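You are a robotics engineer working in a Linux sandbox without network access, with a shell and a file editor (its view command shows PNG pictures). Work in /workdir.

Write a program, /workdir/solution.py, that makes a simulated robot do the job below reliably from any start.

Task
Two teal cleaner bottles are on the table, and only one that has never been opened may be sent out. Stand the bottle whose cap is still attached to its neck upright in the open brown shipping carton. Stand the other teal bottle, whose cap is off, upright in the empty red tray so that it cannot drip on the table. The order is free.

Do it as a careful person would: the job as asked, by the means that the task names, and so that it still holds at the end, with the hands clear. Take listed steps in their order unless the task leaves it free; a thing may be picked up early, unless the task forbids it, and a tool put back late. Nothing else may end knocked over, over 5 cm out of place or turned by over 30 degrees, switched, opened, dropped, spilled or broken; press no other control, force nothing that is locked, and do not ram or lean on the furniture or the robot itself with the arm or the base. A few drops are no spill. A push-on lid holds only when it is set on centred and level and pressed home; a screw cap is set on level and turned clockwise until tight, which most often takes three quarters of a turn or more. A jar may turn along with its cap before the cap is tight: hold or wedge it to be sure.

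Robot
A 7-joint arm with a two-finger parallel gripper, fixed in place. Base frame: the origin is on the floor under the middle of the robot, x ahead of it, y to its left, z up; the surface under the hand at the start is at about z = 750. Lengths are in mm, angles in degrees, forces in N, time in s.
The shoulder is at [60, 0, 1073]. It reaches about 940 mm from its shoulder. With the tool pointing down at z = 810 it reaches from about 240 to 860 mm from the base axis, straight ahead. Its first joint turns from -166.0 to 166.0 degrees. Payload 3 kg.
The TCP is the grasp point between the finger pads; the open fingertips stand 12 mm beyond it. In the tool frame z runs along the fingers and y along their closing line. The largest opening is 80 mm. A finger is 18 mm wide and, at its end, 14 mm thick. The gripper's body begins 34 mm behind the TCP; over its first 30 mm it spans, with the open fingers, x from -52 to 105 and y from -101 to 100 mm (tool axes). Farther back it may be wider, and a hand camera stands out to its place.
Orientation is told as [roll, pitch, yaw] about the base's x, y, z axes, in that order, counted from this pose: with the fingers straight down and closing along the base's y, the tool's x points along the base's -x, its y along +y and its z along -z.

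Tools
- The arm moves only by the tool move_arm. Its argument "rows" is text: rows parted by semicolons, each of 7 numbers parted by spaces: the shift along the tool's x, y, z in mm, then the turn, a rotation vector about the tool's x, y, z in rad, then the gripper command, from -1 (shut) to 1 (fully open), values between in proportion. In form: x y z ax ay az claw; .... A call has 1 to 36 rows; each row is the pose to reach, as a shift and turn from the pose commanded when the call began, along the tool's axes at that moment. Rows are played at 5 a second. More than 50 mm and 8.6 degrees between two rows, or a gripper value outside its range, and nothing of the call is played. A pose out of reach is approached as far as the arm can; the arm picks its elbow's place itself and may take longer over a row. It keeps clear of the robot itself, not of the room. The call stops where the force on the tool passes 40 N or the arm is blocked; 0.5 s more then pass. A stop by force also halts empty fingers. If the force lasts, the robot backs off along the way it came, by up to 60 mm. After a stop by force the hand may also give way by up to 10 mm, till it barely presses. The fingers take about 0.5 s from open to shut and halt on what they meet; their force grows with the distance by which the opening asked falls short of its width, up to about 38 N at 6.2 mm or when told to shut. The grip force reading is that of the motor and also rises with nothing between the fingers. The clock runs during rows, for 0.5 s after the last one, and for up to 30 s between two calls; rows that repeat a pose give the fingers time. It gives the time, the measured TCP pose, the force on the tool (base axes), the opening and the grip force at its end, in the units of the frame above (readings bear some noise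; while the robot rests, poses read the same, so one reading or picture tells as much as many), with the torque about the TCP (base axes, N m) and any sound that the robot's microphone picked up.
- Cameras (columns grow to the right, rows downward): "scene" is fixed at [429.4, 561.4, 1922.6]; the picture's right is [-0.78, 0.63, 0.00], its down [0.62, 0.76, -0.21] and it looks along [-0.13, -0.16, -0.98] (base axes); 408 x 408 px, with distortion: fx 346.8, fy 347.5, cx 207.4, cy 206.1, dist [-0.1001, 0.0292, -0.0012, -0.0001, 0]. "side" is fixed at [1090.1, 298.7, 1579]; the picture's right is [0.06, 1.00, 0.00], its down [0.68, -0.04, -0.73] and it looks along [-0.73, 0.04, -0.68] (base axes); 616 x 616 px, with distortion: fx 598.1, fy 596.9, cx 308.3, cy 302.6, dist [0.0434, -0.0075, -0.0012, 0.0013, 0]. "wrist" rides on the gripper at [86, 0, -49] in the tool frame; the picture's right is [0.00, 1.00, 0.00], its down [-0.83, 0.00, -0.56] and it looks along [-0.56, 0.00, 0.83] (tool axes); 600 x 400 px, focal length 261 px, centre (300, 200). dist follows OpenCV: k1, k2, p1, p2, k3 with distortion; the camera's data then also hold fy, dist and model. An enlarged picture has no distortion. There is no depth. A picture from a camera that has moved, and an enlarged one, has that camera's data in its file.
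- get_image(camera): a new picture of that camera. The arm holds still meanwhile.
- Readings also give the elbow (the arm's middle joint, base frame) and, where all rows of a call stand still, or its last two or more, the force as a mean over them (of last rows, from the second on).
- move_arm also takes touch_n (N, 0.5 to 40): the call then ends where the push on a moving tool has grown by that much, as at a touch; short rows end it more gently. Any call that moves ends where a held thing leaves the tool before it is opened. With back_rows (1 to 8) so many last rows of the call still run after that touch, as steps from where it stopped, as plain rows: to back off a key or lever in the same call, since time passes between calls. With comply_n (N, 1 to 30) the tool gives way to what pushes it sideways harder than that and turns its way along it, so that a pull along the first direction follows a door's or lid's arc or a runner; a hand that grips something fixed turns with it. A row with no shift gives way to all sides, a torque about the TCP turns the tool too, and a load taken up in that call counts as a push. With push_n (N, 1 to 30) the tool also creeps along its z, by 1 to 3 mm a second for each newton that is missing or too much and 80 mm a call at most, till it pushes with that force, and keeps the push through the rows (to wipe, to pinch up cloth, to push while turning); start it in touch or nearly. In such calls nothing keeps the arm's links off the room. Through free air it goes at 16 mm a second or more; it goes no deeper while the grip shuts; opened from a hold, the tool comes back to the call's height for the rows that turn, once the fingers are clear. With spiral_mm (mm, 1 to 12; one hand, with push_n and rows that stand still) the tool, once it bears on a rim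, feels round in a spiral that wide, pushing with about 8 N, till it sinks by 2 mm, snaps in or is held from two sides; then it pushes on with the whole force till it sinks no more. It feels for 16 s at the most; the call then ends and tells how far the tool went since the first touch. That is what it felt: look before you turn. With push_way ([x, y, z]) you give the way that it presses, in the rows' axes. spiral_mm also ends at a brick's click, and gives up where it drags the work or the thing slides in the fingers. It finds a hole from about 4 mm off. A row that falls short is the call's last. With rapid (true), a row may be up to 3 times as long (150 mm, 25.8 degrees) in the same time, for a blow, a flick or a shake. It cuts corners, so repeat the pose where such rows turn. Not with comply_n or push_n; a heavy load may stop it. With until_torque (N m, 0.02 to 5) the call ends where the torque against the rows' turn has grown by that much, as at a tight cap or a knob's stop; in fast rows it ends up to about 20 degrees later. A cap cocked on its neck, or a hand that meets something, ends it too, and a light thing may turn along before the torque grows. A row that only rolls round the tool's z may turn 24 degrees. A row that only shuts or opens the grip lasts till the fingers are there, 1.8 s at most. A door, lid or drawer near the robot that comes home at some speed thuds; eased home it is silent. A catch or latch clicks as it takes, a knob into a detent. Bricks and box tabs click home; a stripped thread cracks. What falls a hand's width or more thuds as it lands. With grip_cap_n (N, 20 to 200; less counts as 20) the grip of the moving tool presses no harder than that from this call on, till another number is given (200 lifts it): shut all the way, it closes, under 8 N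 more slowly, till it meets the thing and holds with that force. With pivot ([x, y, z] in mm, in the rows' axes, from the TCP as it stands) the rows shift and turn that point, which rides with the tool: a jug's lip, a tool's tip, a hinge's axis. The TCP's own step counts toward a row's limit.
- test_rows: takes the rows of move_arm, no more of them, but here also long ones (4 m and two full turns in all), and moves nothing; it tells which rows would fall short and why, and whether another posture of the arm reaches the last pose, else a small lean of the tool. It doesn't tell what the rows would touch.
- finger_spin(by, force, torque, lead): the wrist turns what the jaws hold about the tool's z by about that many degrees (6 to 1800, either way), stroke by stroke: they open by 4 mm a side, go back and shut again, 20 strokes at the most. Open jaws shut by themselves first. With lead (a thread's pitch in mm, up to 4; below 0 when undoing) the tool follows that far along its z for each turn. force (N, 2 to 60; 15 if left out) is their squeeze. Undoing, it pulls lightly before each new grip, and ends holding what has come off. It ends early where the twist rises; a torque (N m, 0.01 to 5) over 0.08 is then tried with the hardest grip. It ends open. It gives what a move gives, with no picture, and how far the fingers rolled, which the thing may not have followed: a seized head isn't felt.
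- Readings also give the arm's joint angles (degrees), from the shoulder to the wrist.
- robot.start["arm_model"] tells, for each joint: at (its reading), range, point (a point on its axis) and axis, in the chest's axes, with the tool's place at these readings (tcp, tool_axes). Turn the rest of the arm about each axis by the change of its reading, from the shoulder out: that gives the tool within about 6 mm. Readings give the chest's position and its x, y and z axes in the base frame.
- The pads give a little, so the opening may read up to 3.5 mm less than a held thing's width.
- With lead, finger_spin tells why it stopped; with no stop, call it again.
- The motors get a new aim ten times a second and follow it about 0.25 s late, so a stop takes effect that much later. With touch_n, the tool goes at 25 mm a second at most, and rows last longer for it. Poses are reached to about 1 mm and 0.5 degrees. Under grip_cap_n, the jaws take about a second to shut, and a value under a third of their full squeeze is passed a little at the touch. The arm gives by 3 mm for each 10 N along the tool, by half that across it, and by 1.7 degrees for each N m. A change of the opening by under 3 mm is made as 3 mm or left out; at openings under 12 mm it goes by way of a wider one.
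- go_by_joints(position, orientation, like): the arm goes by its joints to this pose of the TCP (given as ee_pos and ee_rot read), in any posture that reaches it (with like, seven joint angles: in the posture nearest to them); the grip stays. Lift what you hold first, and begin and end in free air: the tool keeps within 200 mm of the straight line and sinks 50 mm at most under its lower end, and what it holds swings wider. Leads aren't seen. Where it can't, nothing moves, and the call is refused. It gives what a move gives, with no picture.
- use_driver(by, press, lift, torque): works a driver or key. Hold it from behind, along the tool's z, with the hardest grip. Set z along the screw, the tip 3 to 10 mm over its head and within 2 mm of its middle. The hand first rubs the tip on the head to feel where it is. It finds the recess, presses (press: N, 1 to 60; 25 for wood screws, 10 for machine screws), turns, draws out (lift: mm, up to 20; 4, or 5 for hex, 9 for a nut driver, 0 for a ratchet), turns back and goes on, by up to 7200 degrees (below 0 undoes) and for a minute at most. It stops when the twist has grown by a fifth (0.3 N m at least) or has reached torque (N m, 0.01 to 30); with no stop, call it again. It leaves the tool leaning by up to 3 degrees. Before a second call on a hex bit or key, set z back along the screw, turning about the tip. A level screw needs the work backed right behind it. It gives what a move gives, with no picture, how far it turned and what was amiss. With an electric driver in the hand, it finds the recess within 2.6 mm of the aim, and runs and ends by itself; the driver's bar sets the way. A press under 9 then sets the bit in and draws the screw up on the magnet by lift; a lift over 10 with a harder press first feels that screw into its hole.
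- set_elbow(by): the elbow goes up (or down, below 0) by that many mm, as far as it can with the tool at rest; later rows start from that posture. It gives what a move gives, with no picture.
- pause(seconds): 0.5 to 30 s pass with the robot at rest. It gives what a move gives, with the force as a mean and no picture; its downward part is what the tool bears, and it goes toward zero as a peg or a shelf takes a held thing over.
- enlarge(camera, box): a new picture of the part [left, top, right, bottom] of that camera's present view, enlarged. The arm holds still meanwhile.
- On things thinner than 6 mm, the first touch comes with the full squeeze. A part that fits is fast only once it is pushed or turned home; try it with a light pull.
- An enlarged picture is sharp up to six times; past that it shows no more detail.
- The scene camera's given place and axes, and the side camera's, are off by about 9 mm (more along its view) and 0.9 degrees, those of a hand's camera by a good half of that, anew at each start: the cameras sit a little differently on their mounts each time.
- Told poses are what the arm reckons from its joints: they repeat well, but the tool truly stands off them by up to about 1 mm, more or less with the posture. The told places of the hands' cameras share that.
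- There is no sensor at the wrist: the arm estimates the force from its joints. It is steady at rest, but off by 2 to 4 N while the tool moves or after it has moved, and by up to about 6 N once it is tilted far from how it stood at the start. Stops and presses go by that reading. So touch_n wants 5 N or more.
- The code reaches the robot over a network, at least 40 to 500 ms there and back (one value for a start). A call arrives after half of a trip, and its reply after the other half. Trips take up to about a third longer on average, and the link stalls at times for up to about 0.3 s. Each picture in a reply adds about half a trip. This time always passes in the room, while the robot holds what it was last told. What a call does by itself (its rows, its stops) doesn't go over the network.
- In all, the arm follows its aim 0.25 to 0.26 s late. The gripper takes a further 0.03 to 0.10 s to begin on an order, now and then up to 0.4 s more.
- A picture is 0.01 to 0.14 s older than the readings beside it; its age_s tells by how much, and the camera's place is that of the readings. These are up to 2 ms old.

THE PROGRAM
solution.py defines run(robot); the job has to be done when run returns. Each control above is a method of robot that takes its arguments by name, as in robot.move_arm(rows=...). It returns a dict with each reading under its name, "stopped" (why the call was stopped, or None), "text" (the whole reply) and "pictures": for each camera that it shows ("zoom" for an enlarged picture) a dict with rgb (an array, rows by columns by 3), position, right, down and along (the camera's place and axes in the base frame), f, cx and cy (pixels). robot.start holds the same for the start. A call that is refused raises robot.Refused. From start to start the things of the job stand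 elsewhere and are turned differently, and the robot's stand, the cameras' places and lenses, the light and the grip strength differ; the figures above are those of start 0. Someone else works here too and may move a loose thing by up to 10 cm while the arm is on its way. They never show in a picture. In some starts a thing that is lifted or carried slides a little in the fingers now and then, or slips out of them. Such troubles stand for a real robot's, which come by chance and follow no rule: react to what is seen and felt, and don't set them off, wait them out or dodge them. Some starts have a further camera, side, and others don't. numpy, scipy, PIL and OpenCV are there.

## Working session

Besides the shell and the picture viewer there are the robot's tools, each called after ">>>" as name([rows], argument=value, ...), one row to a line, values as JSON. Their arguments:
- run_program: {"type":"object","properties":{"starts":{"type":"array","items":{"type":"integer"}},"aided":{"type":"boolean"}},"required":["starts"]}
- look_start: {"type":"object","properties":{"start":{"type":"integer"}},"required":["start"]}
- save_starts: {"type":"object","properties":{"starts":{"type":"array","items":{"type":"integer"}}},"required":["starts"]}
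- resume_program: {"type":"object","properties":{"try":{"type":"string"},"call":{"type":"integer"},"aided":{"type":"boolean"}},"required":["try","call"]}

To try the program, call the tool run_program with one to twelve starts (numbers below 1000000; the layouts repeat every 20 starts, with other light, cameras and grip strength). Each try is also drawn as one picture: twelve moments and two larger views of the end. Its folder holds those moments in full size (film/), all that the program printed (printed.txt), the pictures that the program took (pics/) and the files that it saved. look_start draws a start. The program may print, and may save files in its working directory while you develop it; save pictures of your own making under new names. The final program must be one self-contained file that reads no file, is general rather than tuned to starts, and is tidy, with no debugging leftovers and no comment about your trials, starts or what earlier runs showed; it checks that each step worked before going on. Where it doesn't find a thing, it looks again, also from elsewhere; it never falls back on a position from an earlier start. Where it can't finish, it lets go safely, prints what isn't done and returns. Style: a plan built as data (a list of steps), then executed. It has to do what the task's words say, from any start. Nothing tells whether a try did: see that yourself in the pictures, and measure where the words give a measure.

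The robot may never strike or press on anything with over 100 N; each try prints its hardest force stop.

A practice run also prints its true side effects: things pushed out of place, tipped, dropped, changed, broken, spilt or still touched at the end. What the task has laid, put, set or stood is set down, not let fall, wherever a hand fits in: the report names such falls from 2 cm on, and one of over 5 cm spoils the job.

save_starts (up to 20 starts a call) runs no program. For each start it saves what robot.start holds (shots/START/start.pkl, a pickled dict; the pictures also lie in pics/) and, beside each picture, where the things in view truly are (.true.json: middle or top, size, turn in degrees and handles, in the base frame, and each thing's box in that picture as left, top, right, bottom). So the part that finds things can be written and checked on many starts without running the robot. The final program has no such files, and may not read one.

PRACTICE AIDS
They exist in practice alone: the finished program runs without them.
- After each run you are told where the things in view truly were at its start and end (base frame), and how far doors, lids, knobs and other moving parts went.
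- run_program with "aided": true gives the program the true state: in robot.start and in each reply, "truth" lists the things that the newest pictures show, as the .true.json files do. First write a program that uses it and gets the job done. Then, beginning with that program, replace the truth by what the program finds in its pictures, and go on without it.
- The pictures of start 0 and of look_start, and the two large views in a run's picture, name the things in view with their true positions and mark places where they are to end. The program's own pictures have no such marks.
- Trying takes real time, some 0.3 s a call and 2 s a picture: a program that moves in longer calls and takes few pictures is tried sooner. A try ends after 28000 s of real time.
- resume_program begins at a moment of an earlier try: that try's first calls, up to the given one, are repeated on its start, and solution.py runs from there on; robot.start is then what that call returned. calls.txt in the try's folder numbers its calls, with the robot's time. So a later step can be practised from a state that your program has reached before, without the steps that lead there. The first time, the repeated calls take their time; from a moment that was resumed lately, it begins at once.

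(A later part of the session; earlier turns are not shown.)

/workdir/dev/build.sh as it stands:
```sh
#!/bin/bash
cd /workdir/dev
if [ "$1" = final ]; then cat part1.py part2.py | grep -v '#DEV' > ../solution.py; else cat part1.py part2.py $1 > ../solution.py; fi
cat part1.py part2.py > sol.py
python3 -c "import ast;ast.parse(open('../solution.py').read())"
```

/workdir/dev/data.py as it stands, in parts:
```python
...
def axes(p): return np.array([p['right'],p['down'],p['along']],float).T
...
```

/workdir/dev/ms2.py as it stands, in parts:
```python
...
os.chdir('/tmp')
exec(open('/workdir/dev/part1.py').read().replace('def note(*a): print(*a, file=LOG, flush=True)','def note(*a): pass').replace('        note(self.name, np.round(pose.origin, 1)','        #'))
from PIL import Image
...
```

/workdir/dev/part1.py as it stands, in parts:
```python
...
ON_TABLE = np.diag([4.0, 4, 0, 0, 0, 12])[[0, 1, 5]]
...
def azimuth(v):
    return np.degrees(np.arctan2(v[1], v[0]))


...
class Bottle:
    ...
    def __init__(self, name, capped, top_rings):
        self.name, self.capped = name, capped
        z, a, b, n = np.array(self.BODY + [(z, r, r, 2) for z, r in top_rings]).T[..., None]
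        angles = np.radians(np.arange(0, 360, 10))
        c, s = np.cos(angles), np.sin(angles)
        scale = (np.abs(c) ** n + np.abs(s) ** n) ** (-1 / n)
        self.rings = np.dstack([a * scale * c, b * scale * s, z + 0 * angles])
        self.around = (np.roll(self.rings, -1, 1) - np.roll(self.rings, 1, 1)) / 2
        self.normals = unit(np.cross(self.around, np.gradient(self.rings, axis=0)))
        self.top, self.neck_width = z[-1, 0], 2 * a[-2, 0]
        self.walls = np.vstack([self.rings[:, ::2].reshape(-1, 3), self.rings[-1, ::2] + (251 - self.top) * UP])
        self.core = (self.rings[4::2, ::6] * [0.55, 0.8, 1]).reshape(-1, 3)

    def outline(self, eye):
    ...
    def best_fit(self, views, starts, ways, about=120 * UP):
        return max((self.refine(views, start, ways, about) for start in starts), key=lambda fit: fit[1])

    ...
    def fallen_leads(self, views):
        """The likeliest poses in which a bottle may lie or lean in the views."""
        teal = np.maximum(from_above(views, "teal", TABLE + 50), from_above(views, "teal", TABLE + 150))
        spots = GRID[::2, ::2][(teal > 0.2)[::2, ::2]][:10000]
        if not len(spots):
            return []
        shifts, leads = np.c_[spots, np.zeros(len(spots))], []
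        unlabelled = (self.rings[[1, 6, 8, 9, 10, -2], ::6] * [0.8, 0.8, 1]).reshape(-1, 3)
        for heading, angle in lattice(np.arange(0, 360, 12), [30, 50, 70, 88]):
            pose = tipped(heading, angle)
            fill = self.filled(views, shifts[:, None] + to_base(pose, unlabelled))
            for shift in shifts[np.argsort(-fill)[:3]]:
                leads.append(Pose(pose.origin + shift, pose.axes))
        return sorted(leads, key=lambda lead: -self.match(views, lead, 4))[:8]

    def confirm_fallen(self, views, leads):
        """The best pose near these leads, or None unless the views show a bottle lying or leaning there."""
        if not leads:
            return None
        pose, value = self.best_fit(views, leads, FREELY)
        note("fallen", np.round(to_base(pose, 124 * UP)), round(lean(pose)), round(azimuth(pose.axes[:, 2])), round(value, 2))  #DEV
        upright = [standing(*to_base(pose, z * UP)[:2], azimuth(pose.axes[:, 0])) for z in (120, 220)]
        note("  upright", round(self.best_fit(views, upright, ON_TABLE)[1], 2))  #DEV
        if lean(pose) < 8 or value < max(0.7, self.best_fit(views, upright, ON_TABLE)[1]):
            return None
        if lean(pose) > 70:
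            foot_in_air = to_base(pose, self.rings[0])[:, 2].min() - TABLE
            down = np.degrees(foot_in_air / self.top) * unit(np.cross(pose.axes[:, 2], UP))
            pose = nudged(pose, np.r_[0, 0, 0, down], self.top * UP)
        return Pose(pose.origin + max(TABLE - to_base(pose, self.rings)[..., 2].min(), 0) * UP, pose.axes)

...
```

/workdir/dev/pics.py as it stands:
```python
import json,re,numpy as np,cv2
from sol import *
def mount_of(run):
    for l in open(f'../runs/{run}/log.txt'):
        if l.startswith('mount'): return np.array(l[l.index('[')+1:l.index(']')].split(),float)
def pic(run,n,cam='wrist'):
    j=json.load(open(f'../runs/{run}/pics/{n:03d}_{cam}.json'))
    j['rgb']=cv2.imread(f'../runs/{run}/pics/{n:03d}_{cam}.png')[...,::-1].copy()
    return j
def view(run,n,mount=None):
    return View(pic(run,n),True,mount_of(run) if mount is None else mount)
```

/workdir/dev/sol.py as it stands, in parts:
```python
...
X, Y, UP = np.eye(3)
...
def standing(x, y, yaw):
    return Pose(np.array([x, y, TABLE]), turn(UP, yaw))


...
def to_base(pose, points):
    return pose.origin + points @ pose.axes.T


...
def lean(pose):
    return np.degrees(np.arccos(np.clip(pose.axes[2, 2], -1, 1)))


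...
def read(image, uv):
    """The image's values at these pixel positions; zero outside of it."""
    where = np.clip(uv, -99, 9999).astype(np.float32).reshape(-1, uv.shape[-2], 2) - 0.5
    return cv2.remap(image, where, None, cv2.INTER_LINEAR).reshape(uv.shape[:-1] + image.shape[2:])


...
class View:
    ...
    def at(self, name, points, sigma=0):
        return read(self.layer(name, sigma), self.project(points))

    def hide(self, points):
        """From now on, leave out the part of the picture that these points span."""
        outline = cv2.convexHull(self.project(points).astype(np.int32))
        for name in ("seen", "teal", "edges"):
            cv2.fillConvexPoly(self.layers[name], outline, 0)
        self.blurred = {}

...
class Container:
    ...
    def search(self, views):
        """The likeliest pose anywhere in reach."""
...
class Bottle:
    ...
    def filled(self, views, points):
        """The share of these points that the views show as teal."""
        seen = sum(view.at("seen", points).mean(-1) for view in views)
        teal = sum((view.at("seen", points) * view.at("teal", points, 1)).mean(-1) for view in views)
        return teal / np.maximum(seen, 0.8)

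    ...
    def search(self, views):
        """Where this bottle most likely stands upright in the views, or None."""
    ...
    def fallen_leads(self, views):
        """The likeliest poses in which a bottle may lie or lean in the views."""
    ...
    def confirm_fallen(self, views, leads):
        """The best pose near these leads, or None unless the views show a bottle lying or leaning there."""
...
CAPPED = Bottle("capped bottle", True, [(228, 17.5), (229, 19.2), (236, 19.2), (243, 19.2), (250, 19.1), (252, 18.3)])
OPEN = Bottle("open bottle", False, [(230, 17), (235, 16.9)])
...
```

>>> resume_program(try="runs/037_start12", call=56)

```text
start 12: the program ran to its end; ended at 490 s after 334 calls; force stops 0; side effects: floor cleaner tipped; floor cleaner on the floor; open carton was pushed out of place; picture: runs/072_start12/film.png
truly, at the start (base frame, mm): cleaner bottle middle [414.0, 402.0, 874.0], turned 94.0 degrees; shipping carton top [583.0, 255.0, 752.0], turned 131.0 degrees; cleaner bottle middle [326.0, 531.0, 874.0], turned 76.0 degrees; outgoing post tray top [54.0, 825.0, 752.0], turned 176.0 degrees; lid middle [414.0, 402.0, 989.0], turned 94.0 degrees
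truly, at the end (base frame, mm): cleaner bottle middle [686.0, 209.0, 877.0], turned 66.0 degrees; shipping carton top [685.0, 208.0, 752.0], turned 97.0 degrees; cleaner bottle middle [335.0, 334.0, 31.0], turned -62.0 degrees; outgoing post tray top [54.0, 825.0, 752.0], turned 176.0 degrees
truly, parts that move: shipping carton back flap turns from 0 (shut) to 130 (open) degrees: 117.9 at the start, 117.9 to 117.9 on the way, 117.9 at the end; shipping carton front flap turns from 0 (shut) to 130 (open) degrees: 130 at the start, 130 to 130 on the way, 130 at the end; hole punch lever turns from 0 (shut) to 34 (open) degrees: -0 at the start, -0 to -0 on the way, -0 at the end; adding machine zero key slides from 0 (shut) to 3 (open) mm: -0 at the start, -0 to -0 on the way, -0 at the end; adding machine one key slides from 0 (shut) to 3 (open) mm: -0 at the start, -0 to -0 on the way, -0 at the end; adding machine total key slides from 0 (shut) to 3 (open) mm: -0 at the start, -0 to -0 on the way, -0 at the end; heavy stapler lever turns from 0 (shut) to 32 (open) degrees: -0 at the start, -0 to -0 on the way, -0 at the end; hole punch chad tray slides from 0 (shut) to 120 (open) mm: 0 at the start, 0 to 0 on the way, 0 at the end
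locate: the capped bottle has fallen over
grasp_fallen: the neck of the fallen capped bottle cannot be reached
locate: the capped bottle has fallen over
locate: the open bottle has fallen over
lift: the bottle slipped out of the fingers
carry: the bottle slipped out of the fingers
locate: the open bottle has fallen over
grasp_fallen: the neck of the fallen open bottle cannot be reached
pull_clear: there is no room to draw the fallen open bottle clear
locate: the open bottle has fallen over
grasp_fallen: the neck of the fallen open bottle cannot be reached
pull_clear: the fallen open bottle is no longer where it was
locate: the open bottle has fallen over
grasp_fallen: the neck of the fallen open bottle cannot be reached
Not done: the open bottle does not stand in the red tray.
```

>>> resume_program(try="runs/030_start35", call=19)

```text
start 35: the program ran to its end; ended at 302 s after 144 calls; force stops 0; side effects: none; picture: runs/073_start35/film.png
truly, at the start (base frame, mm): cleaner bottle middle [409.0, 449.0, 874.0], turned 139.0 degrees; shipping carton top [684.0, 272.0, 752.0], turned 103.0 degrees; cleaner bottle middle [344.0, 587.0, 874.0], turned -20.0 degrees; outgoing post tray top [211.0, 751.0, 752.0], turned 138.0 degrees; lid middle [409.0, 449.0, 989.0], turned 139.0 degrees; shipping carton back flap middle [580.0, 249.0, 891.0], turned to 115.0 degrees (shut 0.0, open 130.0); outgoing post tray middle [211.0, 751.0, 775.0], turned 48.0 degrees
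truly, at the end (base frame, mm): cleaner bottle middle [684.0, 274.0, 877.0], turned 87.0 degrees; shipping carton top [684.0, 272.0, 752.0], turned 103.0 degrees; cleaner bottle middle [212.0, 752.0, 878.0], turned -12.0 degrees; outgoing post tray top [211.0, 751.0, 752.0], turned 138.0 degrees; lid middle [684.0, 274.0, 992.0], turned 87.0 degrees; shipping carton back flap middle [580.0, 249.0, 891.0], turned to 115.0 degrees (shut 0.0, open 130.0); shipping carton front flap middle [788.0, 296.0, 891.0], turned to 115.0 degrees (shut 0.0, open 130.0); shipping carton middle [684.0, 272.0, 800.0], turned 103.0 degrees
truly, parts that move: shipping carton back flap turns from 0 (shut) to 130 (open) degrees: 115 at the start, 115 to 115 on the way, 115 at the end; shipping carton front flap turns from 0 (shut) to 130 (open) degrees: 115 at the start, 115 to 115 on the way, 115 at the end; heavy stapler lever turns from 0 (shut) to 32 (open) degrees: -0 at the start, -0 to -0 on the way, -0 at the end; adding machine zero key slides from 0 (shut) to 3 (open) mm: -0 at the start, -0 to -0 on the way, -0 at the end; adding machine total key slides from 0 (shut) to 3 (open) mm: -0 at the start, -0 to -0 on the way, -0 at the end; adding machine one key slides from 0 (shut) to 3 (open) mm: -0 at the start, -0 to -0 on the way, -0 at the end; postal scale tare key slides from 0 (shut) to 3 (open) mm: -0 at the start, -0 to -0 on the way, -0 at the end
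locate: the capped bottle has fallen over
grasp_fallen: the neck of the fallen capped bottle cannot be reached
locate: the capped bottle has fallen over
stand_up: the bottle slipped out of the fingers
locate: the capped bottle has fallen over
lift: the bottle slipped out of the fingers
Both bottles stand where they belong.
```

>>> resume_program(try="runs/024_start9", call=16)

```text
start 9: the program ran to its end; ended at 234 s after 122 calls; force stops 0; side effects: none; picture: runs/074_start9/film.png
truly, at the start (base frame, mm): cleaner bottle middle [450.0, 437.0, 874.0], turned -167.0 degrees; shipping carton top [559.0, 245.0, 752.0], turned -62.0 degrees; cleaner bottle middle [279.0, 501.0, 874.0], turned 124.0 degrees; outgoing post tray top [27.0, 762.0, 752.0], turned -65.0 degrees; lid middle [450.0, 437.0, 989.0], turned -167.0 degrees; shipping carton front flap middle [464.0, 195.0, 891.0], turned to 115.0 degrees (shut 0.0, open 130.0); lid middle [283.0, 707.0, 762.0], turned -135.0 degrees; paper roll middle [438.0, 658.0, 778.0], turned -135.0 degrees; shipping carton middle [559.0, 245.0, 800.0], turned -62.0 degrees; shipping carton back flap middle [653.0, 294.0, 891.0], turned to 115.0 degrees (shut 0.0, open 130.0)
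truly, at the end (base frame, mm): cleaner bottle middle [560.0, 245.0, 877.0], turned 170.0 degrees; shipping carton top [559.0, 245.0, 752.0], turned -62.0 degrees; cleaner bottle middle [29.0, 762.0, 878.0], turned 144.0 degrees; outgoing post tray top [27.0, 762.0, 752.0], turned -65.0 degrees; lid middle [560.0, 245.0, 993.0], turned 170.0 degrees; shipping carton front flap middle [464.0, 195.0, 891.0], turned to 115.0 degrees (shut 0.0, open 130.0); shipping carton back flap middle [653.0, 294.0, 891.0], turned to 115.0 degrees (shut 0.0, open 130.0); shipping carton middle [559.0, 245.0, 800.0], turned -62.0 degrees
truly, parts that move: shipping carton front flap turns from 0 (shut) to 130 (open) degrees: 115 at the start, 115 to 115 on the way, 115 at the end; shipping carton back flap turns from 0 (shut) to 130 (open) degrees: 115 at the start, 115 to 115 on the way, 115 at the end; adding machine zero key slides from 0 (shut) to 3 (open) mm: -0 at the start, -0 to -0 on the way, -0 at the end; adding machine total key slides from 0 (shut) to 3 (open) mm: -0 at the start, -0 to -0 on the way, -0 at the end; adding machine one key slides from 0 (shut) to 3 (open) mm: -0 at the start, -0 to -0 on the way, -0 at the end; heavy stapler lever turns from 0 (shut) to 32 (open) degrees: -0 at the start, -0 to -0 on the way, -0 at the end; label printer print key slides from 0 (shut) to 3 (open) mm: -0 at the start, -0 to -0 on the way, -0 at the end; postal scale tare key slides from 0 (shut) to 3 (open) mm: -0 at the start, -0 to -0 on the way, -0 at the end
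locate: the open bottle has fallen over
grasp_fallen: something is in the way at the neck of the fallen open bottle
locate: the open bottle has fallen over
Both bottles stand where they belong.
```

```bash
cd /workdir; grep -n "^==\|^!!" runs/072_start12/log.txt | tail -60
```

```text
1:== survey []
9:== locate ['capped bottle', 'brown carton']
19:!! the capped bottle has fallen over
20:== grasp_fallen ['capped bottle', 'brown carton']
22:!! the neck of the fallen capped bottle cannot be reached
23:== pull_clear ['capped bottle', 'brown carton']
55:== locate ['capped bottle', 'brown carton']
77:!! the capped bottle has fallen over
78:== grasp_fallen ['capped bottle', 'brown carton']
97:== stand_up ['capped bottle', 'brown carton']
100:== let_go ['capped bottle', 'brown carton']
105:== locate ['capped bottle', 'brown carton']
112:== grasp ['capped bottle', 'brown carton']
117:== lift ['capped bottle', 'brown carton']
121:== carry ['capped bottle', 'brown carton']
128:== set_down ['capped bottle', 'brown carton']
131:== let_go ['capped bottle', 'brown carton']
136:== confirm ['capped bottle', 'brown carton']
142:== locate ['open bottle', 'red tray']
155:!! the open bottle has fallen over
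156:== grasp_fallen ['open bottle', 'red tray']
175:== stand_up ['open bottle', 'red tray']
178:== let_go ['open bottle', 'red tray']
183:== locate ['open bottle', 'red tray']
190:== grasp ['open bottle', 'red tray']
195:== lift ['open bottle', 'red tray']
197:!! the bottle slipped out of the fingers
201:== locate ['open bottle', 'red tray']
207:== grasp ['open bottle', 'red tray']
212:== lift ['open bottle', 'red tray']
216:== carry ['open bottle', 'red tray']
218:!! the bottle slipped out of the fingers
222:== locate ['open bottle', 'red tray']
248:!! the open bottle has fallen over
249:== grasp_fallen ['open bottle', 'red tray']
266:!! the neck of the fallen open bottle cannot be reached
267:== pull_clear ['open bottle', 'red tray']
431:!! there is no room to draw the fallen open bottle clear
432:== confirm ['capped bottle', 'brown carton']
437:== locate ['open bottle', 'red tray']
463:!! the open bottle has fallen over
464:== grasp_fallen ['open bottle', 'red tray']
481:!! the neck of the fallen open bottle cannot be reached
482:== pull_clear ['open bottle', 'red tray']
557:!! the fallen open bottle is no longer where it was
561:== locate ['open bottle', 'red tray']
590:!! the open bottle has fallen over
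591:== grasp_fallen ['open bottle', 'red tray']
608:!! the neck of the fallen open bottle cannot be reached
```

View /workdir/runs/072_start12/film.png

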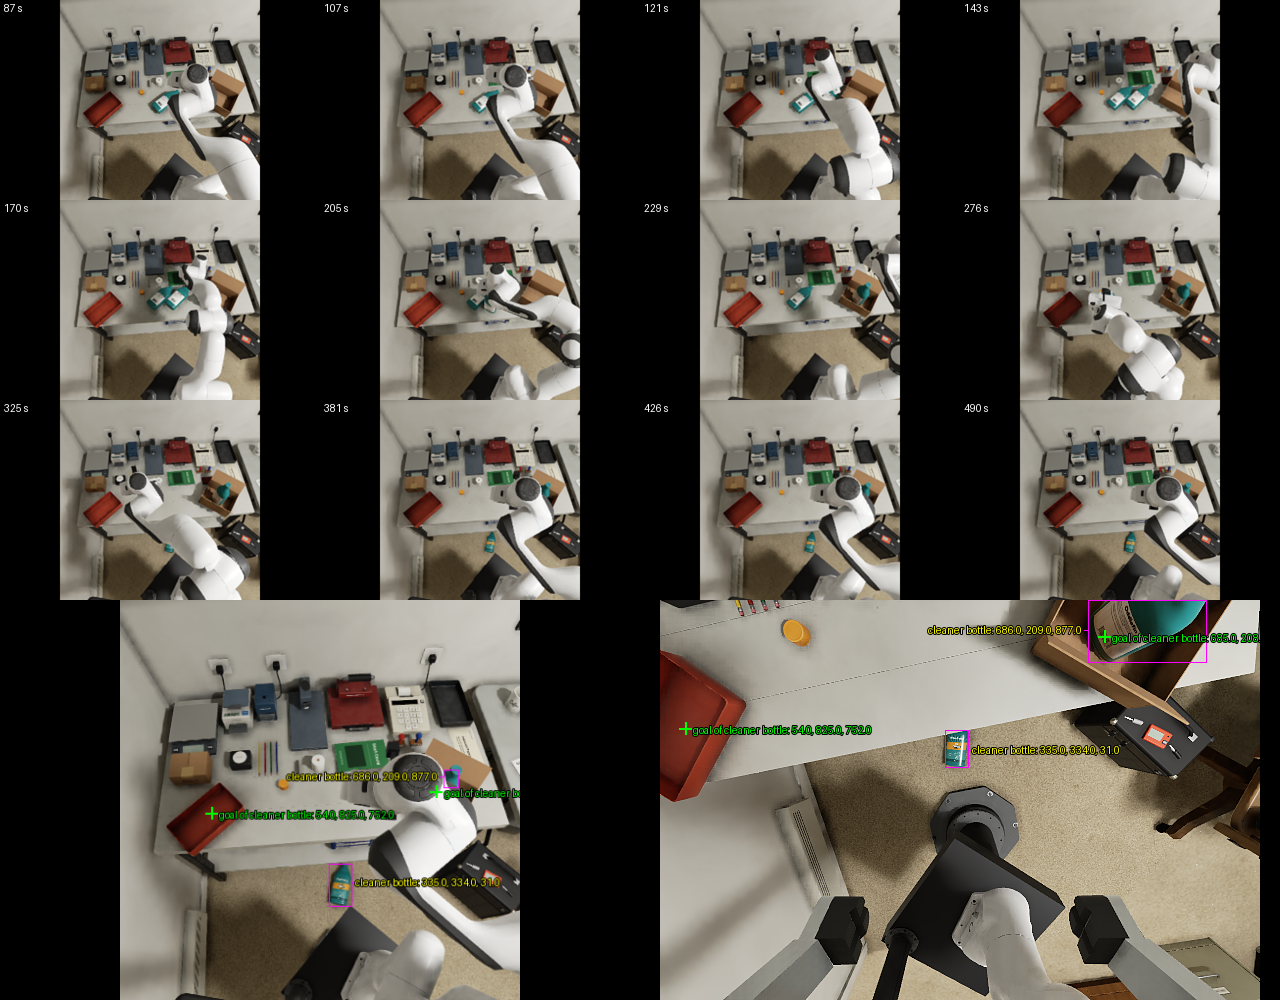

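```bash
cd /workdir; sed -n 175,266p runs/072_start12/log.txt | cut -c1-190 | grep -v "^  test"; sed -n 482,492p runs/072_start12/log.txt | cut -c1-150;  sed -n 545,560p runs/072_start12/log.txt | cut -c1-190
```

```text
== stand_up ['open bottle', 'red tray']
   276.3 [304.0, 584.4, 993.7, -35.3, 79.1] F [-2.4, -0.2, -3.2] w 33.9 35  
   278.2 [304.3, 584.7, 984.4, -35.2, 79.1] F [-2.2, 0.6, -1.4] w 33.9 9 stopped in row 6: the force on the tool changed by as much as was aske 
== let_go ['open bottle', 'red tray']
   279.8 [303.4, 584.1, 984.6, -35.2, 79.1] F [-2.1, 0.5, -1.2] w 39.8 4  
   281.1 [303.5, 584.1, 984.6, -35.2, 79.1] F [-2.1, 0.5, -1.2] w 79.9 2  
let go [ 2.6  2.1 11.5] 1.26
   283.2 [244.8, 548.4, 997.8, -35.4, 79.1] F [-1.4, 0.4, -0.6] w 79.9 6  
== locate ['open bottle', 'red tray']
   285.0 [245.0, 548.5, 1050.2, -35.5, 54.6] F [-0.9, 0.8, -1.5] w 79.9 6  
   286.8 [244.4, 548.1, 1130.0, -35.1, 29.7] F [-1.6, -0.1, -0.1] w 79.9 6  
   289.1 [58.4, 640.9, 1199.1, -15.2, 37.1] F [-1.3, -0.1, 0.0] w 79.9 8  
red tray [ 57. 829. 176.] [1.   0.65 0.99]
   291.5 [291.9, 547.8, 1199.5, -14.6, 22.2] F [-1.5, 0.9, -0.2] w 79.9 8  
open bottle [317.3 590.2 750. ] -61 0.0 match 1.62 cap -0.99
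== grasp ['open bottle', 'red tray']
   293.7 [300.0, 568.4, 1043.7, -15.3, 24.8] F [-0.8, -0.5, -0.6] w 79.9 5  
open bottle [316.5 589.4 750. ] -61 0.0 match 1.57 cap -1.14
   295.8 [316.3, 589.4, 984.8, -15.0, 25.1] F [-0.8, -0.7, -0.4] w 79.9 6  
   297.6 [316.3, 589.3, 985.1, -15.0, 25.2] F [-0.5, -0.9, 0.2] w 34.3 4  
== lift ['open bottle', 'red tray']
   299.2 [316.2, 589.1, 1026.2, -15.1, 25.2] F [-0.9, -0.1, -0.9] w 0.0 11 stopped in row 6: the held thing left the tool; the commanded pose is  
!! the bottle slipped out of the fingers
   301.3 [316.2, 588.9, 1026.4, -15.0, 25.2] F [-1.0, -0.1, -1.1] w 16.1 6  
   303.1 [300.6, 568.4, 1080.3, -15.2, 25.2] F [-1.7, 0.9, 0.0] w 16.1 6  
   304.5 [300.8, 568.5, 1080.3, -15.2, 25.2] F [-1.7, 0.9, 0.1] w 79.9 2  
== locate ['open bottle', 'red tray']
   305.8 [300.8, 569.3, 1130.3, -15.2, 25.2] F [-1.0, -0.9, -1.4] w 79.9 3  
   308.0 [57.3, 639.2, 1200.9, -14.8, 36.8] F [-2.0, 0.0, 0.2] w 79.9 8  
red tray [ 58. 829. 176.] [1.   0.65 0.99]
   310.5 [300.8, 551.6, 1200.6, -15.0, 22.3] F [-0.9, 0.2, -0.5] w 79.9 8  
open bottle [318.8 588.8 750. ] -60 0.0 match 1.70 cap -1.17
== grasp ['open bottle', 'red tray']
   312.6 [300.9, 567.3, 1042.9, -15.2, 24.7] F [-0.6, -0.3, -0.5] w 79.9 5  
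open bottle [318. 588. 750.] -60 0.0 match 1.56 cap -1.16
   314.7 [318.1, 588.4, 985.4, -15.0, 25.1] F [-0.8, 0.9, 1.1] w 79.9 6  
   316.5 [318.2, 588.3, 985.7, -15.0, 25.1] F [-0.7, 0.3, 1.3] w 34.3 4  
== lift ['open bottle', 'red tray']
   319.4 [317.9, 588.3, 1059.4, -15.0, 25.1] F [-1.2, 0.3, -3.1] w 34.1 11  
held [3.5 1.2 1.2] 0.7 1.22
red tray [ 52. 828. 176.] [0.57 0.56 0.98]
== carry ['open bottle', 'red tray']
   321.0 [268.3, 609.4, 1060.1, -15.1, 25.2] F [-0.3, 0.7, -0.9] w 0.0 9 stopped in row 3: the held thing left the tool; the commanded pose is  
!! the bottle slipped out of the fingers
   323.1 [268.0, 609.4, 1059.9, -15.0, 25.1] F [-0.1, 1.2, -1.3] w 16.1 6  ['heard: thud, thud']
   324.9 [253.9, 587.3, 1114.3, -15.1, 25.2] F [-1.2, 0.2, -1.2] w 16.1 6  
   326.3 [253.9, 587.4, 1114.3, -15.1, 25.2] F [-1.1, 0.2, -1.2] w 79.9 2  
== locate ['open bottle', 'red tray']
   328.4 [58.1, 640.7, 1200.4, -14.9, 36.7] F [-1.1, 0.8, 0.4] w 79.9 7  
red tray [ 58. 829. 176.] [1.   0.65 0.99]
   330.6 [256.3, 570.6, 1199.9, -14.9, 22.1] F [-1.6, 0.1, -0.5] w 79.9 7  
open bottle [270.8 596.2 750. ] -85 0.0 match 0.05 cap 9.00
   333.1 [4.5, 517.3, 1250.1, -15.2, 34.0] F [-1.2, 0.3, -0.3] w 79.9 8  
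   335.4 [230.3, 491.5, 1248.9, -14.9, 34.0] F [-1.4, 0.4, 0.1] w 79.9 7  
   337.7 [421.2, 374.4, 1250.3, -15.1, 33.8] F [-1.0, -0.2, -0.7] w 79.9 7  
open bottle [703.6 193.6 750. ] 92 0.0 match 0.85 cap 1.05
open bottle [703.6 193.6 750. ] 92 0.0 match 0.85 cap 1.05
open bottle [701.2 196.4 750. ] 64 0.0 match 0.85 cap 1.09
open bottle [678.8 220.8 750. ] -170 0.0 match 0.58 cap 9.00
open bottle [684.4 212.  750. ] 22 0.0 match 0.56 cap 9.00
fallen [ 78. 439. 820.] 82 36 0.6
  upright 0.27
   343.7 [527.9, -48.6, 1249.0, -14.8, 38.2] F [-1.2, 1.0, -1.4] w 79.9 12  
   347.0 [574.2, 310.0, 1250.2, -14.9, 42.0] F [-0.3, -0.5, -0.4] w 79.9 11  
   350.2 [295.2, 553.2, 1250.6, -15.1, 41.8] F [-1.4, 0.5, -0.6] w 79.9 11  
   353.3 [-54.4, 456.2, 1249.6, -15.1, 38.0] F [-2.0, 0.5, -0.5] w 79.9 11  
   356.6 [322.1, 302.1, 1249.8, -15.2, 20.0] F [-1.4, -0.7, -0.4] w 79.9 12  
open bottle [688. 206. 750.] -112 0.0 match 0.75 cap 9.00
open bottle [688. 206. 750.] -112 0.0 match 0.75 cap 9.00
open bottle [688. 206. 750.] 68 0.0 match 0.75 cap 9.00
open bottle [688. 206. 750.] 68 0.0 match 0.75 cap 9.00
fallen [308. 268. 793.] 102 47 1.06
  upright 0.55
!! the open bottle has fallen over
== grasp_fallen ['open bottle', 'red tray']
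fallen grip [379. 346. 781.  -0. -20.] -1.6 464 [ 210.  183. 1000.  -37.   72.]
fallen grip [379. 346. 781.  -0. -20.] -2.6 464 [ 211.  184. 1000.  -98.   72.]
fallen grip [379. 346. 781.  -0. -20.] -3.5 464 [ 212.  185. 1000. -151.   72.]
fallen grip [ 379.  346.  781. -180.   20.] -3.6 464 [ 210.  183. 1000. -217.  -72.]
fallen grip [ 379.  346.  781. -180.   20.] -3.7 464 [ 212.  181. 1000. -138.  -72.]
fallen grip [379. 346. 781.  -0. -20.] -4.6 464 [ 214.  184. 1000. -213.   72.]
fallen grip [ 379.  346.  781. -180.   20.] -4.6 464 [ 214.  182. 1000.  -83.  -72.]
fallen grip [ 379.  346.  781. -180.   20.] -5.4 464 [ 214.  184. 1000.  -33.  -72.]
!! the neck of the fallen open bottle cannot be reached
== pull_clear ['open bottle', 'red tray']
pull? [ 45. -40.   0.] 26.6
fallen grip [ 420.  310.  780. -173.    0.] -2.6 397 [ 270.  130.  998. -142.  -91.]
  test 13 would fall short: row 12, 13 (row 12: the arm would meet the robot's body; short by 62.0 mm and 21.0 degrees; 
fallen grip [ 420.  310.  780. -173.    0.] -2.8 397 [ 269.  132.  998. -221.  -91.]
  test 14 would fall short: row 12, 13, 14 (row 12: the arm would meet the robot's body; short by 45.0 mm and 18.0 degre
fallen grip [ 420.  310.  780. -173.    0.] -3.5 397 [272. 130. 998. -83. -91.]
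  test 15 would fall short: row 14, 15 (row 14: joint 5, 6 at its end (1 is at the shoulder); short by 45.0 mm and 23.0 
fallen grip [ 420.  310.  780. -173.    0.] -5.0 397 [273. 132. 998. -30. -91.]
  test 17 would fall short: row 14, 15, 16, 17 (row 14: joint 5, 6 at its end (1 is at the shoulder); short by 36.0 mm a
fallen grip [420. 310. 780.   7.  15.] -7.4 356 [269. 132. 998. -41. 106.]
  test 11 would fall short: row 7 (row 7: the arm would meet the robot's body; short by 6.0 mm and 3.0 degrees; another 
fallen grip [ 303.  416.  780. -192.   15.] -3.4 454 [ 151.  236.  998. -221.  -76.]
  test 14 would fall short: row 13, 14 (row 13: joint 4, 7 at its end (1 is at the shoulder); short by 67.0 mm and 25.0 
fallen grip [ 303.  416.  780. -192.   15.] -3.7 454 [ 154.  236.  998. -142.  -76.]
  test 14 would fall short: row 13, 14 (row 13: joint 4, 5 at its end (1 is at the shoulder); short by 41.0 mm and 17.0 
fallen grip [303. 416. 780. -12. -15.] -4.2 454 [ 155.  239.  998. -210.   76.]
  test 13 every row is in reach
press [274. 237. 824. -15.   0.] 4.0
   434.1 [273.6, 238.5, 1099.3, -15.3, 0.2] F [0.4, 0.0, 0.2] w 79.9 6  
   435.8 [273.6, 238.7, 1099.3, -15.3, 0.1] F [0.6, 0.0, 0.0] w 0.0 3  
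   438.8 [275.7, 237.2, 849.5, -14.8, 0.2] F [-0.7, 0.8, 0.1] w 0.0 12  
   442.6 [273.9, 236.5, 809.1, -14.9, -0.3] F [-0.4, 0.3, -0.4] w 0.0 15  
!! the fallen open bottle is no longer where it was
   444.6 [273.7, 236.4, 809.1, -14.9, -0.3] F [-0.5, 0.2, -0.3] w 16.1 6  
   446.5 [273.7, 236.6, 869.2, -14.9, -0.3] F [-1.2, 0.7, -0.8] w 16.1 6  
   447.9 [273.6, 236.6, 869.1, -14.9, -0.3] F [-1.3, 0.6, -0.8] w 79.9 2  
```

```bash
cd /workdir; cat > /tmp/slips.py <<'E'
import glob,re,os
for f in sorted(glob.glob('runs/*/log.txt')):
    run=f.split('/')[1]
    if int(run[:3])<30: continue
    L=open(f).read().split('\n')
    step=''
    for i,l in enumerate(L):
        if l.startswith('=='): step=l
        if 'left the tool' in l and ('lift' in step or 'carry' in step or 'set_down' in step):
            m=re.search(r'\[([-\d., ]+)\]',l); a=[float(x) for x in m.group(1).split(',')]
            nxt=next((x for x in L[i+2:] if x.startswith('!!') or x.startswith('== grasp ')),'')
            heard=' '.join(re.findall(r'heard: [a-z, ]+',' '.join(L[i:i+4])))
            print(run,step[3:32].ljust(30),'z %.0f tilt %.0f'%(a[2]-985,a[4]),'|',heard,'|',nxt[:50])
E
python3 /tmp/slips.py
```

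```text
030_start35 carry ['capped bottle', 'brow  z 74 tilt -0 | heard: thud | !! the capped bottle was not found
030_start35 carry ['open bottle', 'red tr  z 74 tilt 5 |  | == grasp ['open bottle', 'red tray']
030_start35 carry ['open bottle', 'red tr  z 75 tilt 10 |  | == grasp ['open bottle', 'red tray']
030_start38 carry ['open bottle', 'red tr  z 72 tilt 0 |  | == grasp ['open bottle', 'red tray']
030_start39 carry ['open bottle', 'red tr  z 74 tilt 10 |  | == grasp ['open bottle', 'red tray']
038_start12 lift ['open bottle', 'red tra  z 40 tilt 25 |  | == grasp ['open bottle', 'red tray']
038_start12 lift ['open bottle', 'red tra  z 64 tilt 25 |  | == grasp ['open bottle', 'red tray']
038_start3 carry ['capped bottle', 'brow  z 79 tilt -0 | heard: thud | !! the capped bottle has fallen over
038_start3 lift ['open bottle', 'red tra  z 38 tilt 5 |  | == grasp ['open bottle', 'red tray']
038_start4 lift ['open bottle', 'red tra  z 45 tilt 15 |  | == grasp ['open bottle', 'red tray']
041_start3 lift ['open bottle', 'red tra  z 42 tilt 5 |  | == grasp ['open bottle', 'red tray']
041_start3 lift ['open bottle', 'red tra  z 52 tilt 5 |  | == grasp ['open bottle', 'red tray']
041_start3 lift ['open bottle', 'red tra  z 45 tilt 5 |  | == grasp ['open bottle', 'red tray']
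041_start3 lift ['capped bottle', 'brown  z 68 tilt 0 |  | == grasp ['capped bottle', 'brown carton']
059_start47 lift ['capped bottle', 'brown  z 66 tilt -0 |  | == grasp ['capped bottle', 'brown carton']
059_start47 carry ['open bottle', 'red tr  z 74 tilt 0 |  | == grasp ['open bottle', 'red tray']
059_start50 lift ['open bottle', 'red tra  z 48 tilt -0 |  | == grasp ['open bottle', 'red tray']
059_start50 carry ['open bottle', 'red tr  z 74 tilt 0 |  | == grasp ['open bottle', 'red tray']
059_start51 lift ['open bottle', 'red tra  z 46 tilt 0 |  | == grasp ['open bottle', 'red tray']
061_start53 carry ['open bottle', 'red tr  z 74 tilt 25 |  | == grasp ['open bottle', 'red tray']
061_start59 lift ['open bottle', 'red tra  z 74 tilt 10 |  | == grasp ['open bottle', 'red tray']
061_start59 carry ['open bottle', 'red tr  z 74 tilt 10 |  | == grasp ['open bottle', 'red tray']
061_start59 lift ['open bottle', 'red tra  z 42 tilt 10 |  | == grasp ['open bottle', 'red tray']
061_start59 carry ['open bottle', 'red tr  z 74 tilt 10 |  | == grasp ['open bottle', 'red tray']
061_start60 lift ['open bottle', 'red tra  z 42 tilt 0 |  | == grasp ['open bottle', 'red tray']
061_start61 carry ['open bottle', 'red tr  z 75 tilt 10 |  | == grasp ['open bottle', 'red tray']
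063_start35 lift ['open bottle', 'red tra  z 49 tilt 5 |  | == grasp ['open bottle', 'red tray']
063_start35 lift ['open bottle', 'red tra  z 48 tilt 5 |  | == grasp ['open bottle', 'red tray']
072_start12 lift ['open bottle', 'red tra  z 41 tilt 25 |  | == grasp ['open bottle', 'red tray']
072_start12 carry ['open bottle', 'red tr  z 75 tilt 25 | heard: thud, thud | !! the open bottle has fallen over
073_start35 lift ['open bottle', 'red tra  z 66 tilt 5 |  | == grasp ['open bottle', 'red tray']
```

```bash
cd /workdir/dev; ls ../runs/072_start12/pics/*.png | xargs -n1 basename | tr '\n' ' '; echo; grep get_image ../runs/072_start12/calls.txt | awk '{printf "%s@%s ", $1,$2}'
```

```text
073_wrist.png 076_wrist.png 078_wrist.png 081_wrist.png 083_wrist.png 086_wrist.png 088_wrist.png 109_wrist.png 112_wrist.png 114_wrist.png 117_wrist.png 119_wrist.png 124_wrist.png 127_wrist.png 140_wrist.png 146_wrist.png 148_wrist.png 150_wrist.png 155_wrist.png 157_wrist.png 160_wrist.png 165_wrist.png 170_wrist.png 172_wrist.png 174_wrist.png 176_wrist.png 179_wrist.png 183_wrist.png 186_wrist.png 199_wrist.png 204_wrist.png 207_wrist.png 209_wrist.png 219_wrist.png 221_wrist.png 223_wrist.png 227_wrist.png 234_wrist.png 236_wrist.png 238_wrist.png 240_wrist.png 242_wrist.png 245_wrist.png 247_wrist.png 249_wrist.png 251_wrist.png 253_wrist.png 335_wrist.png 337_wrist.png 339_wrist.png 341_wrist.png 343_wrist.png 345_wrist.png 348_wrist.png 350_wrist.png 352_wrist.png 354_wrist.png 356_wrist.png 407_wrist.png 409_wrist.png 411_wrist.png 413_wrist.png 415_wrist.png 417_wrist.png 420_wrist.png 422_wrist.png 424_wrist.png 426_wrist.png 
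4@11.1 6@13.3 8@15.6 10@22.0 11@22.3 15@30.4 19@35.1 23@41.6 27@46.3 32@54.6 37@62.7 41@69.0 45@73.8 50@82.6 54@86.9 55@87.1 58@90.6 60@93.0 62@95.3 64@100.5 66@104.4 68@106.7 70@109.0 87@143.1 89@145.8 91@149.0 93@151.3 95@153.6 99@161.3 102@163.9 113@188.9 118@197.8 120@200.8 122@203.0 126@209.8 128@213.2 130@217.8 135@226.1 139@231.1 141@236.1 143@238.5 145@240.8 147@243.0 151@252.5 154@255.2 165@281.2 170@289.2 172@291.7 174@293.8 183@308.2 185@310.6 187@312.7 191@319.5 197@328.5 199@330.8 201@333.3 203@335.6 205@337.8 207@343.9 209@347.2 211@350.4 213@353.4 215@356.7 295@384.3 297@389.3 299@392.7 301@395.2 303@397.5 305@399.8 307@404.4 309@407.6 311@410.8 313@413.7 315@417.1 364@454.7 366@458.2 368@460.8 370@463.0 372@465.3 374@471.1 376@474.4 378@477.4 380@480.5 382@483.8 
```

```bash
cd /workdir/dev; cat > /tmp/fill.py <<'E'
import sys; sys.path.insert(0,'/workdir/dev')
from pics import *
import glob,os
def test(run,nums,b):
    vs=[view(run,n) for n in nums]
    pose=b.confirm_fallen(vs,b.fallen_leads(vs))
    if pose is None: print(run,nums,None); return
    un=(b.rings[[1, 6, 8, 9, 10, -2], ::6] * [0.8, 0.8, 1]).reshape(-1, 3)
    print(run,nums,np.round(to_base(pose,124*UP)),round(lean(pose)),'fill %.2f'%b.filled(vs,to_base(pose,un)),[round(float(v.at('seen',to_base(pose,un)).mean()),2) for v in vs],flush=True)
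test('072_start12',[245,247,249,251,253],OPEN)
test('072_start12',[83,86,88],CAPPED)
test('072_start12',[172,174,176],OPEN)
for run,b in (('071_start11',OPEN),('073_start35',CAPPED),('074_start9',OPEN),('064_start21',OPEN),('056_start5',OPEN)):
    ns=sorted(int(os.path.basename(f)[:3]) for f in glob.glob(f'../runs/{run}/pics/*_wrist.png'))
    hi=[n for n in ns if pic(run,n)['position'][2]>1320]
    trip=[hi[i:i+3] for i in range(0,len(hi)-2,3)]
    for t in trip[:3]: test(run,t,b)
E
python3 /tmp/fill.py
```

```text
072_start12 [245, 247, 249, 251, 253] None
072_start12 [83, 86, 88] [568. 386. 784.] 88 fill 0.93 [1.0, 1.0, 1.0]
072_start12 [172, 174, 176] [431. 560. 783.] 89 fill 0.95 [1.0, 1.0, 1.0]
071_start11 [102, 105, 107] [496. 408. 785.] 88 fill 0.94 [1.0, 1.0, 1.0]
071_start11 [139, 142, 144] [496. 408. 786.] 89 fill 0.94 [1.0, 1.0, 1.0]
071_start11 [173, 176, 178] [418. 451. 786.] 88 fill 0.91 [1.0, 1.0, 0.94]
073_start35 [28, 30, 33] [526. 555. 785.] 88 fill 0.84 [1.0, 1.0, 1.0]
073_start35 [38, 41, 43] [527. 555. 785.] 88 fill 0.84 [1.0, 1.0, 1.0]
073_start35 [66, 68, 70] [504. 513. 784.] 89 fill 0.87 [1.0, 1.0, 0.99]
074_start9 [25, 27, 29] [326. 580. 784.] 89 fill 0.94 [1.0, 1.0, 0.85]
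074_start9 [60, 62, 65] [326. 581. 784.] 90 fill 0.95 [1.0, 1.0, 0.86]
074_start9 [107, 110, 112] [348. 566. 782.] 90 fill 0.95 [1.0, 1.0, 0.89]
064_start21 [254, 256, 259] [337. 470. 785.] 88 fill 0.83 [1.0, 0.66, 0.0]
064_start21 [286, 288, 290] [337. 470. 789.] 85 fill 0.81 [1.0, 0.7, 0.0]
064_start21 [313, 315, 317] [334. 472. 786.] 87 fill 0.83 [1.0, 1.0, 0.17]
056_start5 [112, 115, 117] None
056_start5 [149, 151, 153] [613. 243. 782.] 89 fill 0.94 [1.0, 0.83, 0.0]
```

```bash
cd /workdir/dev; cat > /tmp/fill2.py <<'E'
import sys; sys.path.insert(0,'/workdir/dev')
from pics import *
b=OPEN
for nums in ([245,247,249,251,253],[348,350,352,354,356],[417,420,422,424,426]):
    vs=[view('072_start12',n) for n in nums]
    for v in vs: v.hide(to_base(standing(686,209,66),CAPPED.walls))
    pose=b.confirm_fallen(vs,b.fallen_leads(vs))
    if pose is None: print(None); continue
    un=(b.rings[[1, 6, 8, 9, 10, -2], ::6] * [0.8, 0.8, 1]).reshape(-1, 3)
    print(np.round(to_base(pose,124*UP)),round(lean(pose)),'fill %.2f'%b.filled(vs,to_base(pose,un)),[round(float(v.at('seen',to_base(pose,un)).mean()),2) for v in vs],flush=True)
E
python3 /tmp/fill2.py
```

```text
[306. 267. 783.] 92 fill 0.09 [0.0, 0.83, 0.0, 0.0, 1.0]
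[304. 270. 781.] 91 fill 0.09 [0.03, 0.83, 0.0, 0.0, 1.0]
[305. 268. 783.] 92 fill 0.09 [0.0, 0.83, 0.0, 0.0, 1.0]
```

```bash
cd /workdir/dev; python3 - <<'E'
p=open('/workdir/dev/part1.py').read()
old='''        unlabelled = (self.rings[[1, 6, 8, 9, 10, -2], ::6] * [0.8, 0.8, 1]).reshape(-1, 3)
'''
assert old in p
p=p.replace(old,'')
p=p.replace("to_base(pose, unlabelled))","to_base(pose, self.unlabelled))")
old='''        self.core = (self.rings[4::2, ::6] * [0.55, 0.8, 1]).reshape(-1, 3)
'''
p=p.replace(old,old+'''        self.unlabelled = (self.rings[[1, 6, 8, 9, 10, -2], ::6] * [0.8, 0.8, 1]).reshape(-1, 3)
''')
old='''        if lean(pose) < 8 or value < max(0.7, self.best_fit(views, upright, ON_TABLE)[1]):
            return None
'''
new='''        if lean(pose) < 8 or self.filled(views, to_base(pose, self.unlabelled)) < 0.4:
            return None
        if value < max(0.7, self.best_fit(views, upright, ON_TABLE)[1]):
            return None
'''
assert old in p
p=p.replace(old,new)
p=p.replace('''round(azimuth(pose.axes[:, 2])), round(value, 2))  #DEV''','''round(azimuth(pose.axes[:, 2])), round(value, 2), "fill %.2f" % self.filled(views, to_base(pose, self.unlabelled)))  #DEV''')
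open('/workdir/dev/part1.py','w').write(p)
E
./build.sh; cp part1.py part1_v75.py; cp part2.py part2_v75.py; sed -n 194,197p ../runs/072_start12/calls.txt
```

```text
194 324.9 s move_arm
195 326.3 s move_arm
196 328.4 s move_arm
197 328.5 s get_image
```

>>> resume_program(try="runs/036_start21", call=216)

```text
start 21: the program ran to its end; ended at 430 s after 83 calls; force stops 0; side effects: none; picture: runs/075_start21/film.png
truly, at the start (base frame, mm): cleaner bottle middle [558.0, 426.0, 874.0], turned 37.0 degrees; shipping carton top [656.0, 228.0, 752.0], turned -73.0 degrees; cleaner bottle middle [434.0, 605.0, 874.0], turned -33.0 degrees; outgoing post tray top [113.0, 769.0, 752.0], turned -4.0 degrees; lid middle [558.0, 426.0, 989.0], turned 37.0 degrees; lid middle [354.0, 707.0, 762.0], turned -135.0 degrees; outgoing post tray middle [113.0, 769.0, 775.0], turned -94.0 degrees; paper roll middle [509.0, 658.0, 778.0], turned -135.0 degrees; staple strip middle [453.0, 721.0, 755.0], turned -45.0 degrees
truly, at the end (base frame, mm): cleaner bottle middle [657.0, 231.0, 877.0], turned 17.0 degrees; shipping carton top [656.0, 228.0, 752.0], turned -73.0 degrees; cleaner bottle middle [113.0, 769.0, 878.0], turned -95.0 degrees; outgoing post tray top [113.0, 769.0, 752.0], turned -4.0 degrees; lid middle [657.0, 231.0, 992.0], turned 17.0 degrees; shipping carton front flap middle [554.0, 197.0, 891.0], turned to 115.0 degrees (shut 0.0, open 130.0); shipping carton back flap middle [758.0, 259.0, 891.0], turned to 115.0 degrees (shut 0.0, open 130.0); shipping carton middle [656.0, 228.0, 800.0], turned -73.0 degrees
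truly, parts that move: shipping carton front flap turns from 0 (shut) to 130 (open) degrees: 115 at the start, 115 to 115 on the way, 115 at the end; shipping carton back flap turns from 0 (shut) to 130 (open) degrees: 115 at the start, 115 to 115 on the way, 115 at the end; heavy stapler lever turns from 0 (shut) to 32 (open) degrees: -0 at the start, -0 to -0 on the way, -0 at the end; adding machine zero key slides from 0 (shut) to 3 (open) mm: -0 at the start, -0 to -0 on the way, -0 at the end; adding machine total key slides from 0 (shut) to 3 (open) mm: -0 at the start, -0 to -0 on the way, -0 at the end; postal scale tare key slides from 0 (shut) to 3 (open) mm: -0 at the start, -0 to -0 on the way, -0 at the end
locate: the open bottle has fallen over
Both bottles stand where they belong.
```

>>> resume_program(try="runs/029_start5", call=86)

```text
start 5: the program ran to its end; ended at 283 s after 83 calls; force stops 0; side effects: none; picture: runs/076_start5/film.png
truly, at the start (base frame, mm): cleaner bottle middle [541.0, 20.0, 874.0], turned -78.0 degrees; shipping carton top [567.0, -218.0, 752.0], turned 58.0 degrees; cleaner bottle middle [508.0, 332.0, 874.0], turned -134.0 degrees; outgoing post tray top [521.0, 597.0, 752.0], turned -87.0 degrees
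truly, at the end (base frame, mm): cleaner bottle middle [567.0, -216.0, 877.0], turned -103.0 degrees; shipping carton top [567.0, -218.0, 752.0], turned 58.0 degrees; cleaner bottle middle [520.0, 596.0, 878.0], turned -73.0 degrees; outgoing post tray top [521.0, 597.0, 752.0], turned -87.0 degrees; lid middle [567.0, -216.0, 993.0], turned -103.0 degrees; shipping carton back flap middle [476.0, -162.0, 891.0], turned to 115.0 degrees (shut 0.0, open 130.0); shipping carton front flap middle [658.0, -275.0, 891.0], turned to 115.0 degrees (shut 0.0, open 130.0); shipping carton middle [567.0, -218.0, 800.0], turned 58.0 degrees
truly, parts that move: shipping carton back flap turns from 0 (shut) to 130 (open) degrees: 115 at the start, 115 to 115 on the way, 115 at the end; shipping carton front flap turns from 0 (shut) to 130 (open) degrees: 115 at the start, 115 to 115 on the way, 115 at the end; adding machine zero key slides from 0 (shut) to 3 (open) mm: -0 at the start, -0 to -0 on the way, -0 at the end; adding machine total key slides from 0 (shut) to 3 (open) mm: -0 at the start, -0 to -0 on the way, -0 at the end; adding machine one key slides from 0 (shut) to 3 (open) mm: -0 at the start, -0 to -0 on the way, -0 at the end; heavy stapler lever turns from 0 (shut) to 32 (open) degrees: -0 at the start, -0 to -0 on the way, -0 at the end; postal scale tare key slides from 0 (shut) to 3 (open) mm: -0 at the start, -0 to -0 on the way, -0 at the end
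locate: the open bottle has fallen over
Both bottles stand where they belong.
```

>>> resume_program(try="runs/038_start3", call=22)

```text
start 3: the program ran to its end; ended at 342 s after 176 calls; force stops 0; side effects: none; picture: runs/077_start3/film.png
truly, at the start (base frame, mm): cleaner bottle middle [313.0, 414.0, 874.0], turned -33.0 degrees; shipping carton top [600.0, 188.0, 752.0], turned 34.0 degrees; cleaner bottle middle [343.0, 586.0, 874.0], turned -58.0 degrees; outgoing post tray top [80.0, 752.0, 752.0], turned -132.0 degrees; lid middle [313.0, 414.0, 989.0], turned -33.0 degrees; shipping carton back flap middle [541.0, 276.0, 891.0], turned to 115.0 degrees (shut 0.0, open 130.0); shipping carton middle [600.0, 187.0, 800.0], turned 34.0 degrees; paper roll middle [438.0, 658.0, 778.0], turned -135.0 degrees; report middle [594.0, 552.0, 760.0], turned -133.0 degrees; report middle [594.0, 552.0, 753.0], turned -135.0 degrees; shipping carton front flap middle [660.0, 99.0, 891.0], turned to 115.0 degrees (shut 0.0, open 130.0); lid middle [283.0, 707.0, 762.0], turned -135.0 degrees
truly, at the end (base frame, mm): cleaner bottle middle [604.0, 190.0, 877.0], turned -110.0 degrees; cleaner bottle middle [81.0, 753.0, 878.0], turned -33.0 degrees; outgoing post tray top [80.0, 752.0, 752.0], turned -132.0 degrees; lid middle [604.0, 190.0, 992.0], turned -110.0 degrees; shipping carton back flap middle [541.0, 276.0, 891.0], turned to 115.0 degrees (shut 0.0, open 130.0); shipping carton front flap middle [660.0, 99.0, 891.0], turned to 115.0 degrees (shut 0.0, open 130.0); shipping carton middle [600.0, 187.0, 800.0], turned 34.0 degrees
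truly, parts that move: shipping carton back flap turns from 0 (shut) to 130 (open) degrees: 115 at the start, 115 to 115 on the way, 115 at the end; shipping carton front flap turns from 0 (shut) to 130 (open) degrees: 115 at the start, 115 to 115 on the way, 115 at the end; heavy stapler lever turns from 0 (shut) to 32 (open) degrees: -0 at the start, -0 to -0 on the way, -0 at the end; hole punch lever turns from 0 (shut) to 34 (open) degrees: -0 at the start, -0 to -0 on the way, -0 at the end; adding machine one key slides from 0 (shut) to 3 (open) mm: -0 at the start, -0 to -0 on the way, -0 at the end; adding machine four key slides from 0 (shut) to 3 (open) mm: -0 at the start, -0 to -0 on the way, -0 at the end; hole punch chad tray slides from 0 (shut) to 120 (open) mm: 0 at the start, 0 to 0 on the way, 0 at the end; adding machine zero key slides from 0 (shut) to 3 (open) mm: -0 at the start, -0 to -0 on the way, -0 at the end
locate: the capped bottle has fallen over
stand_up: the bottle slipped out of the fingers
locate: the capped bottle has fallen over
stand_up: the bottle slipped out of the fingers
locate: the capped bottle has fallen over
stand_up: the bottle slipped out of the fingers
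locate: the capped bottle has fallen over
Both bottles stand where they belong.
```

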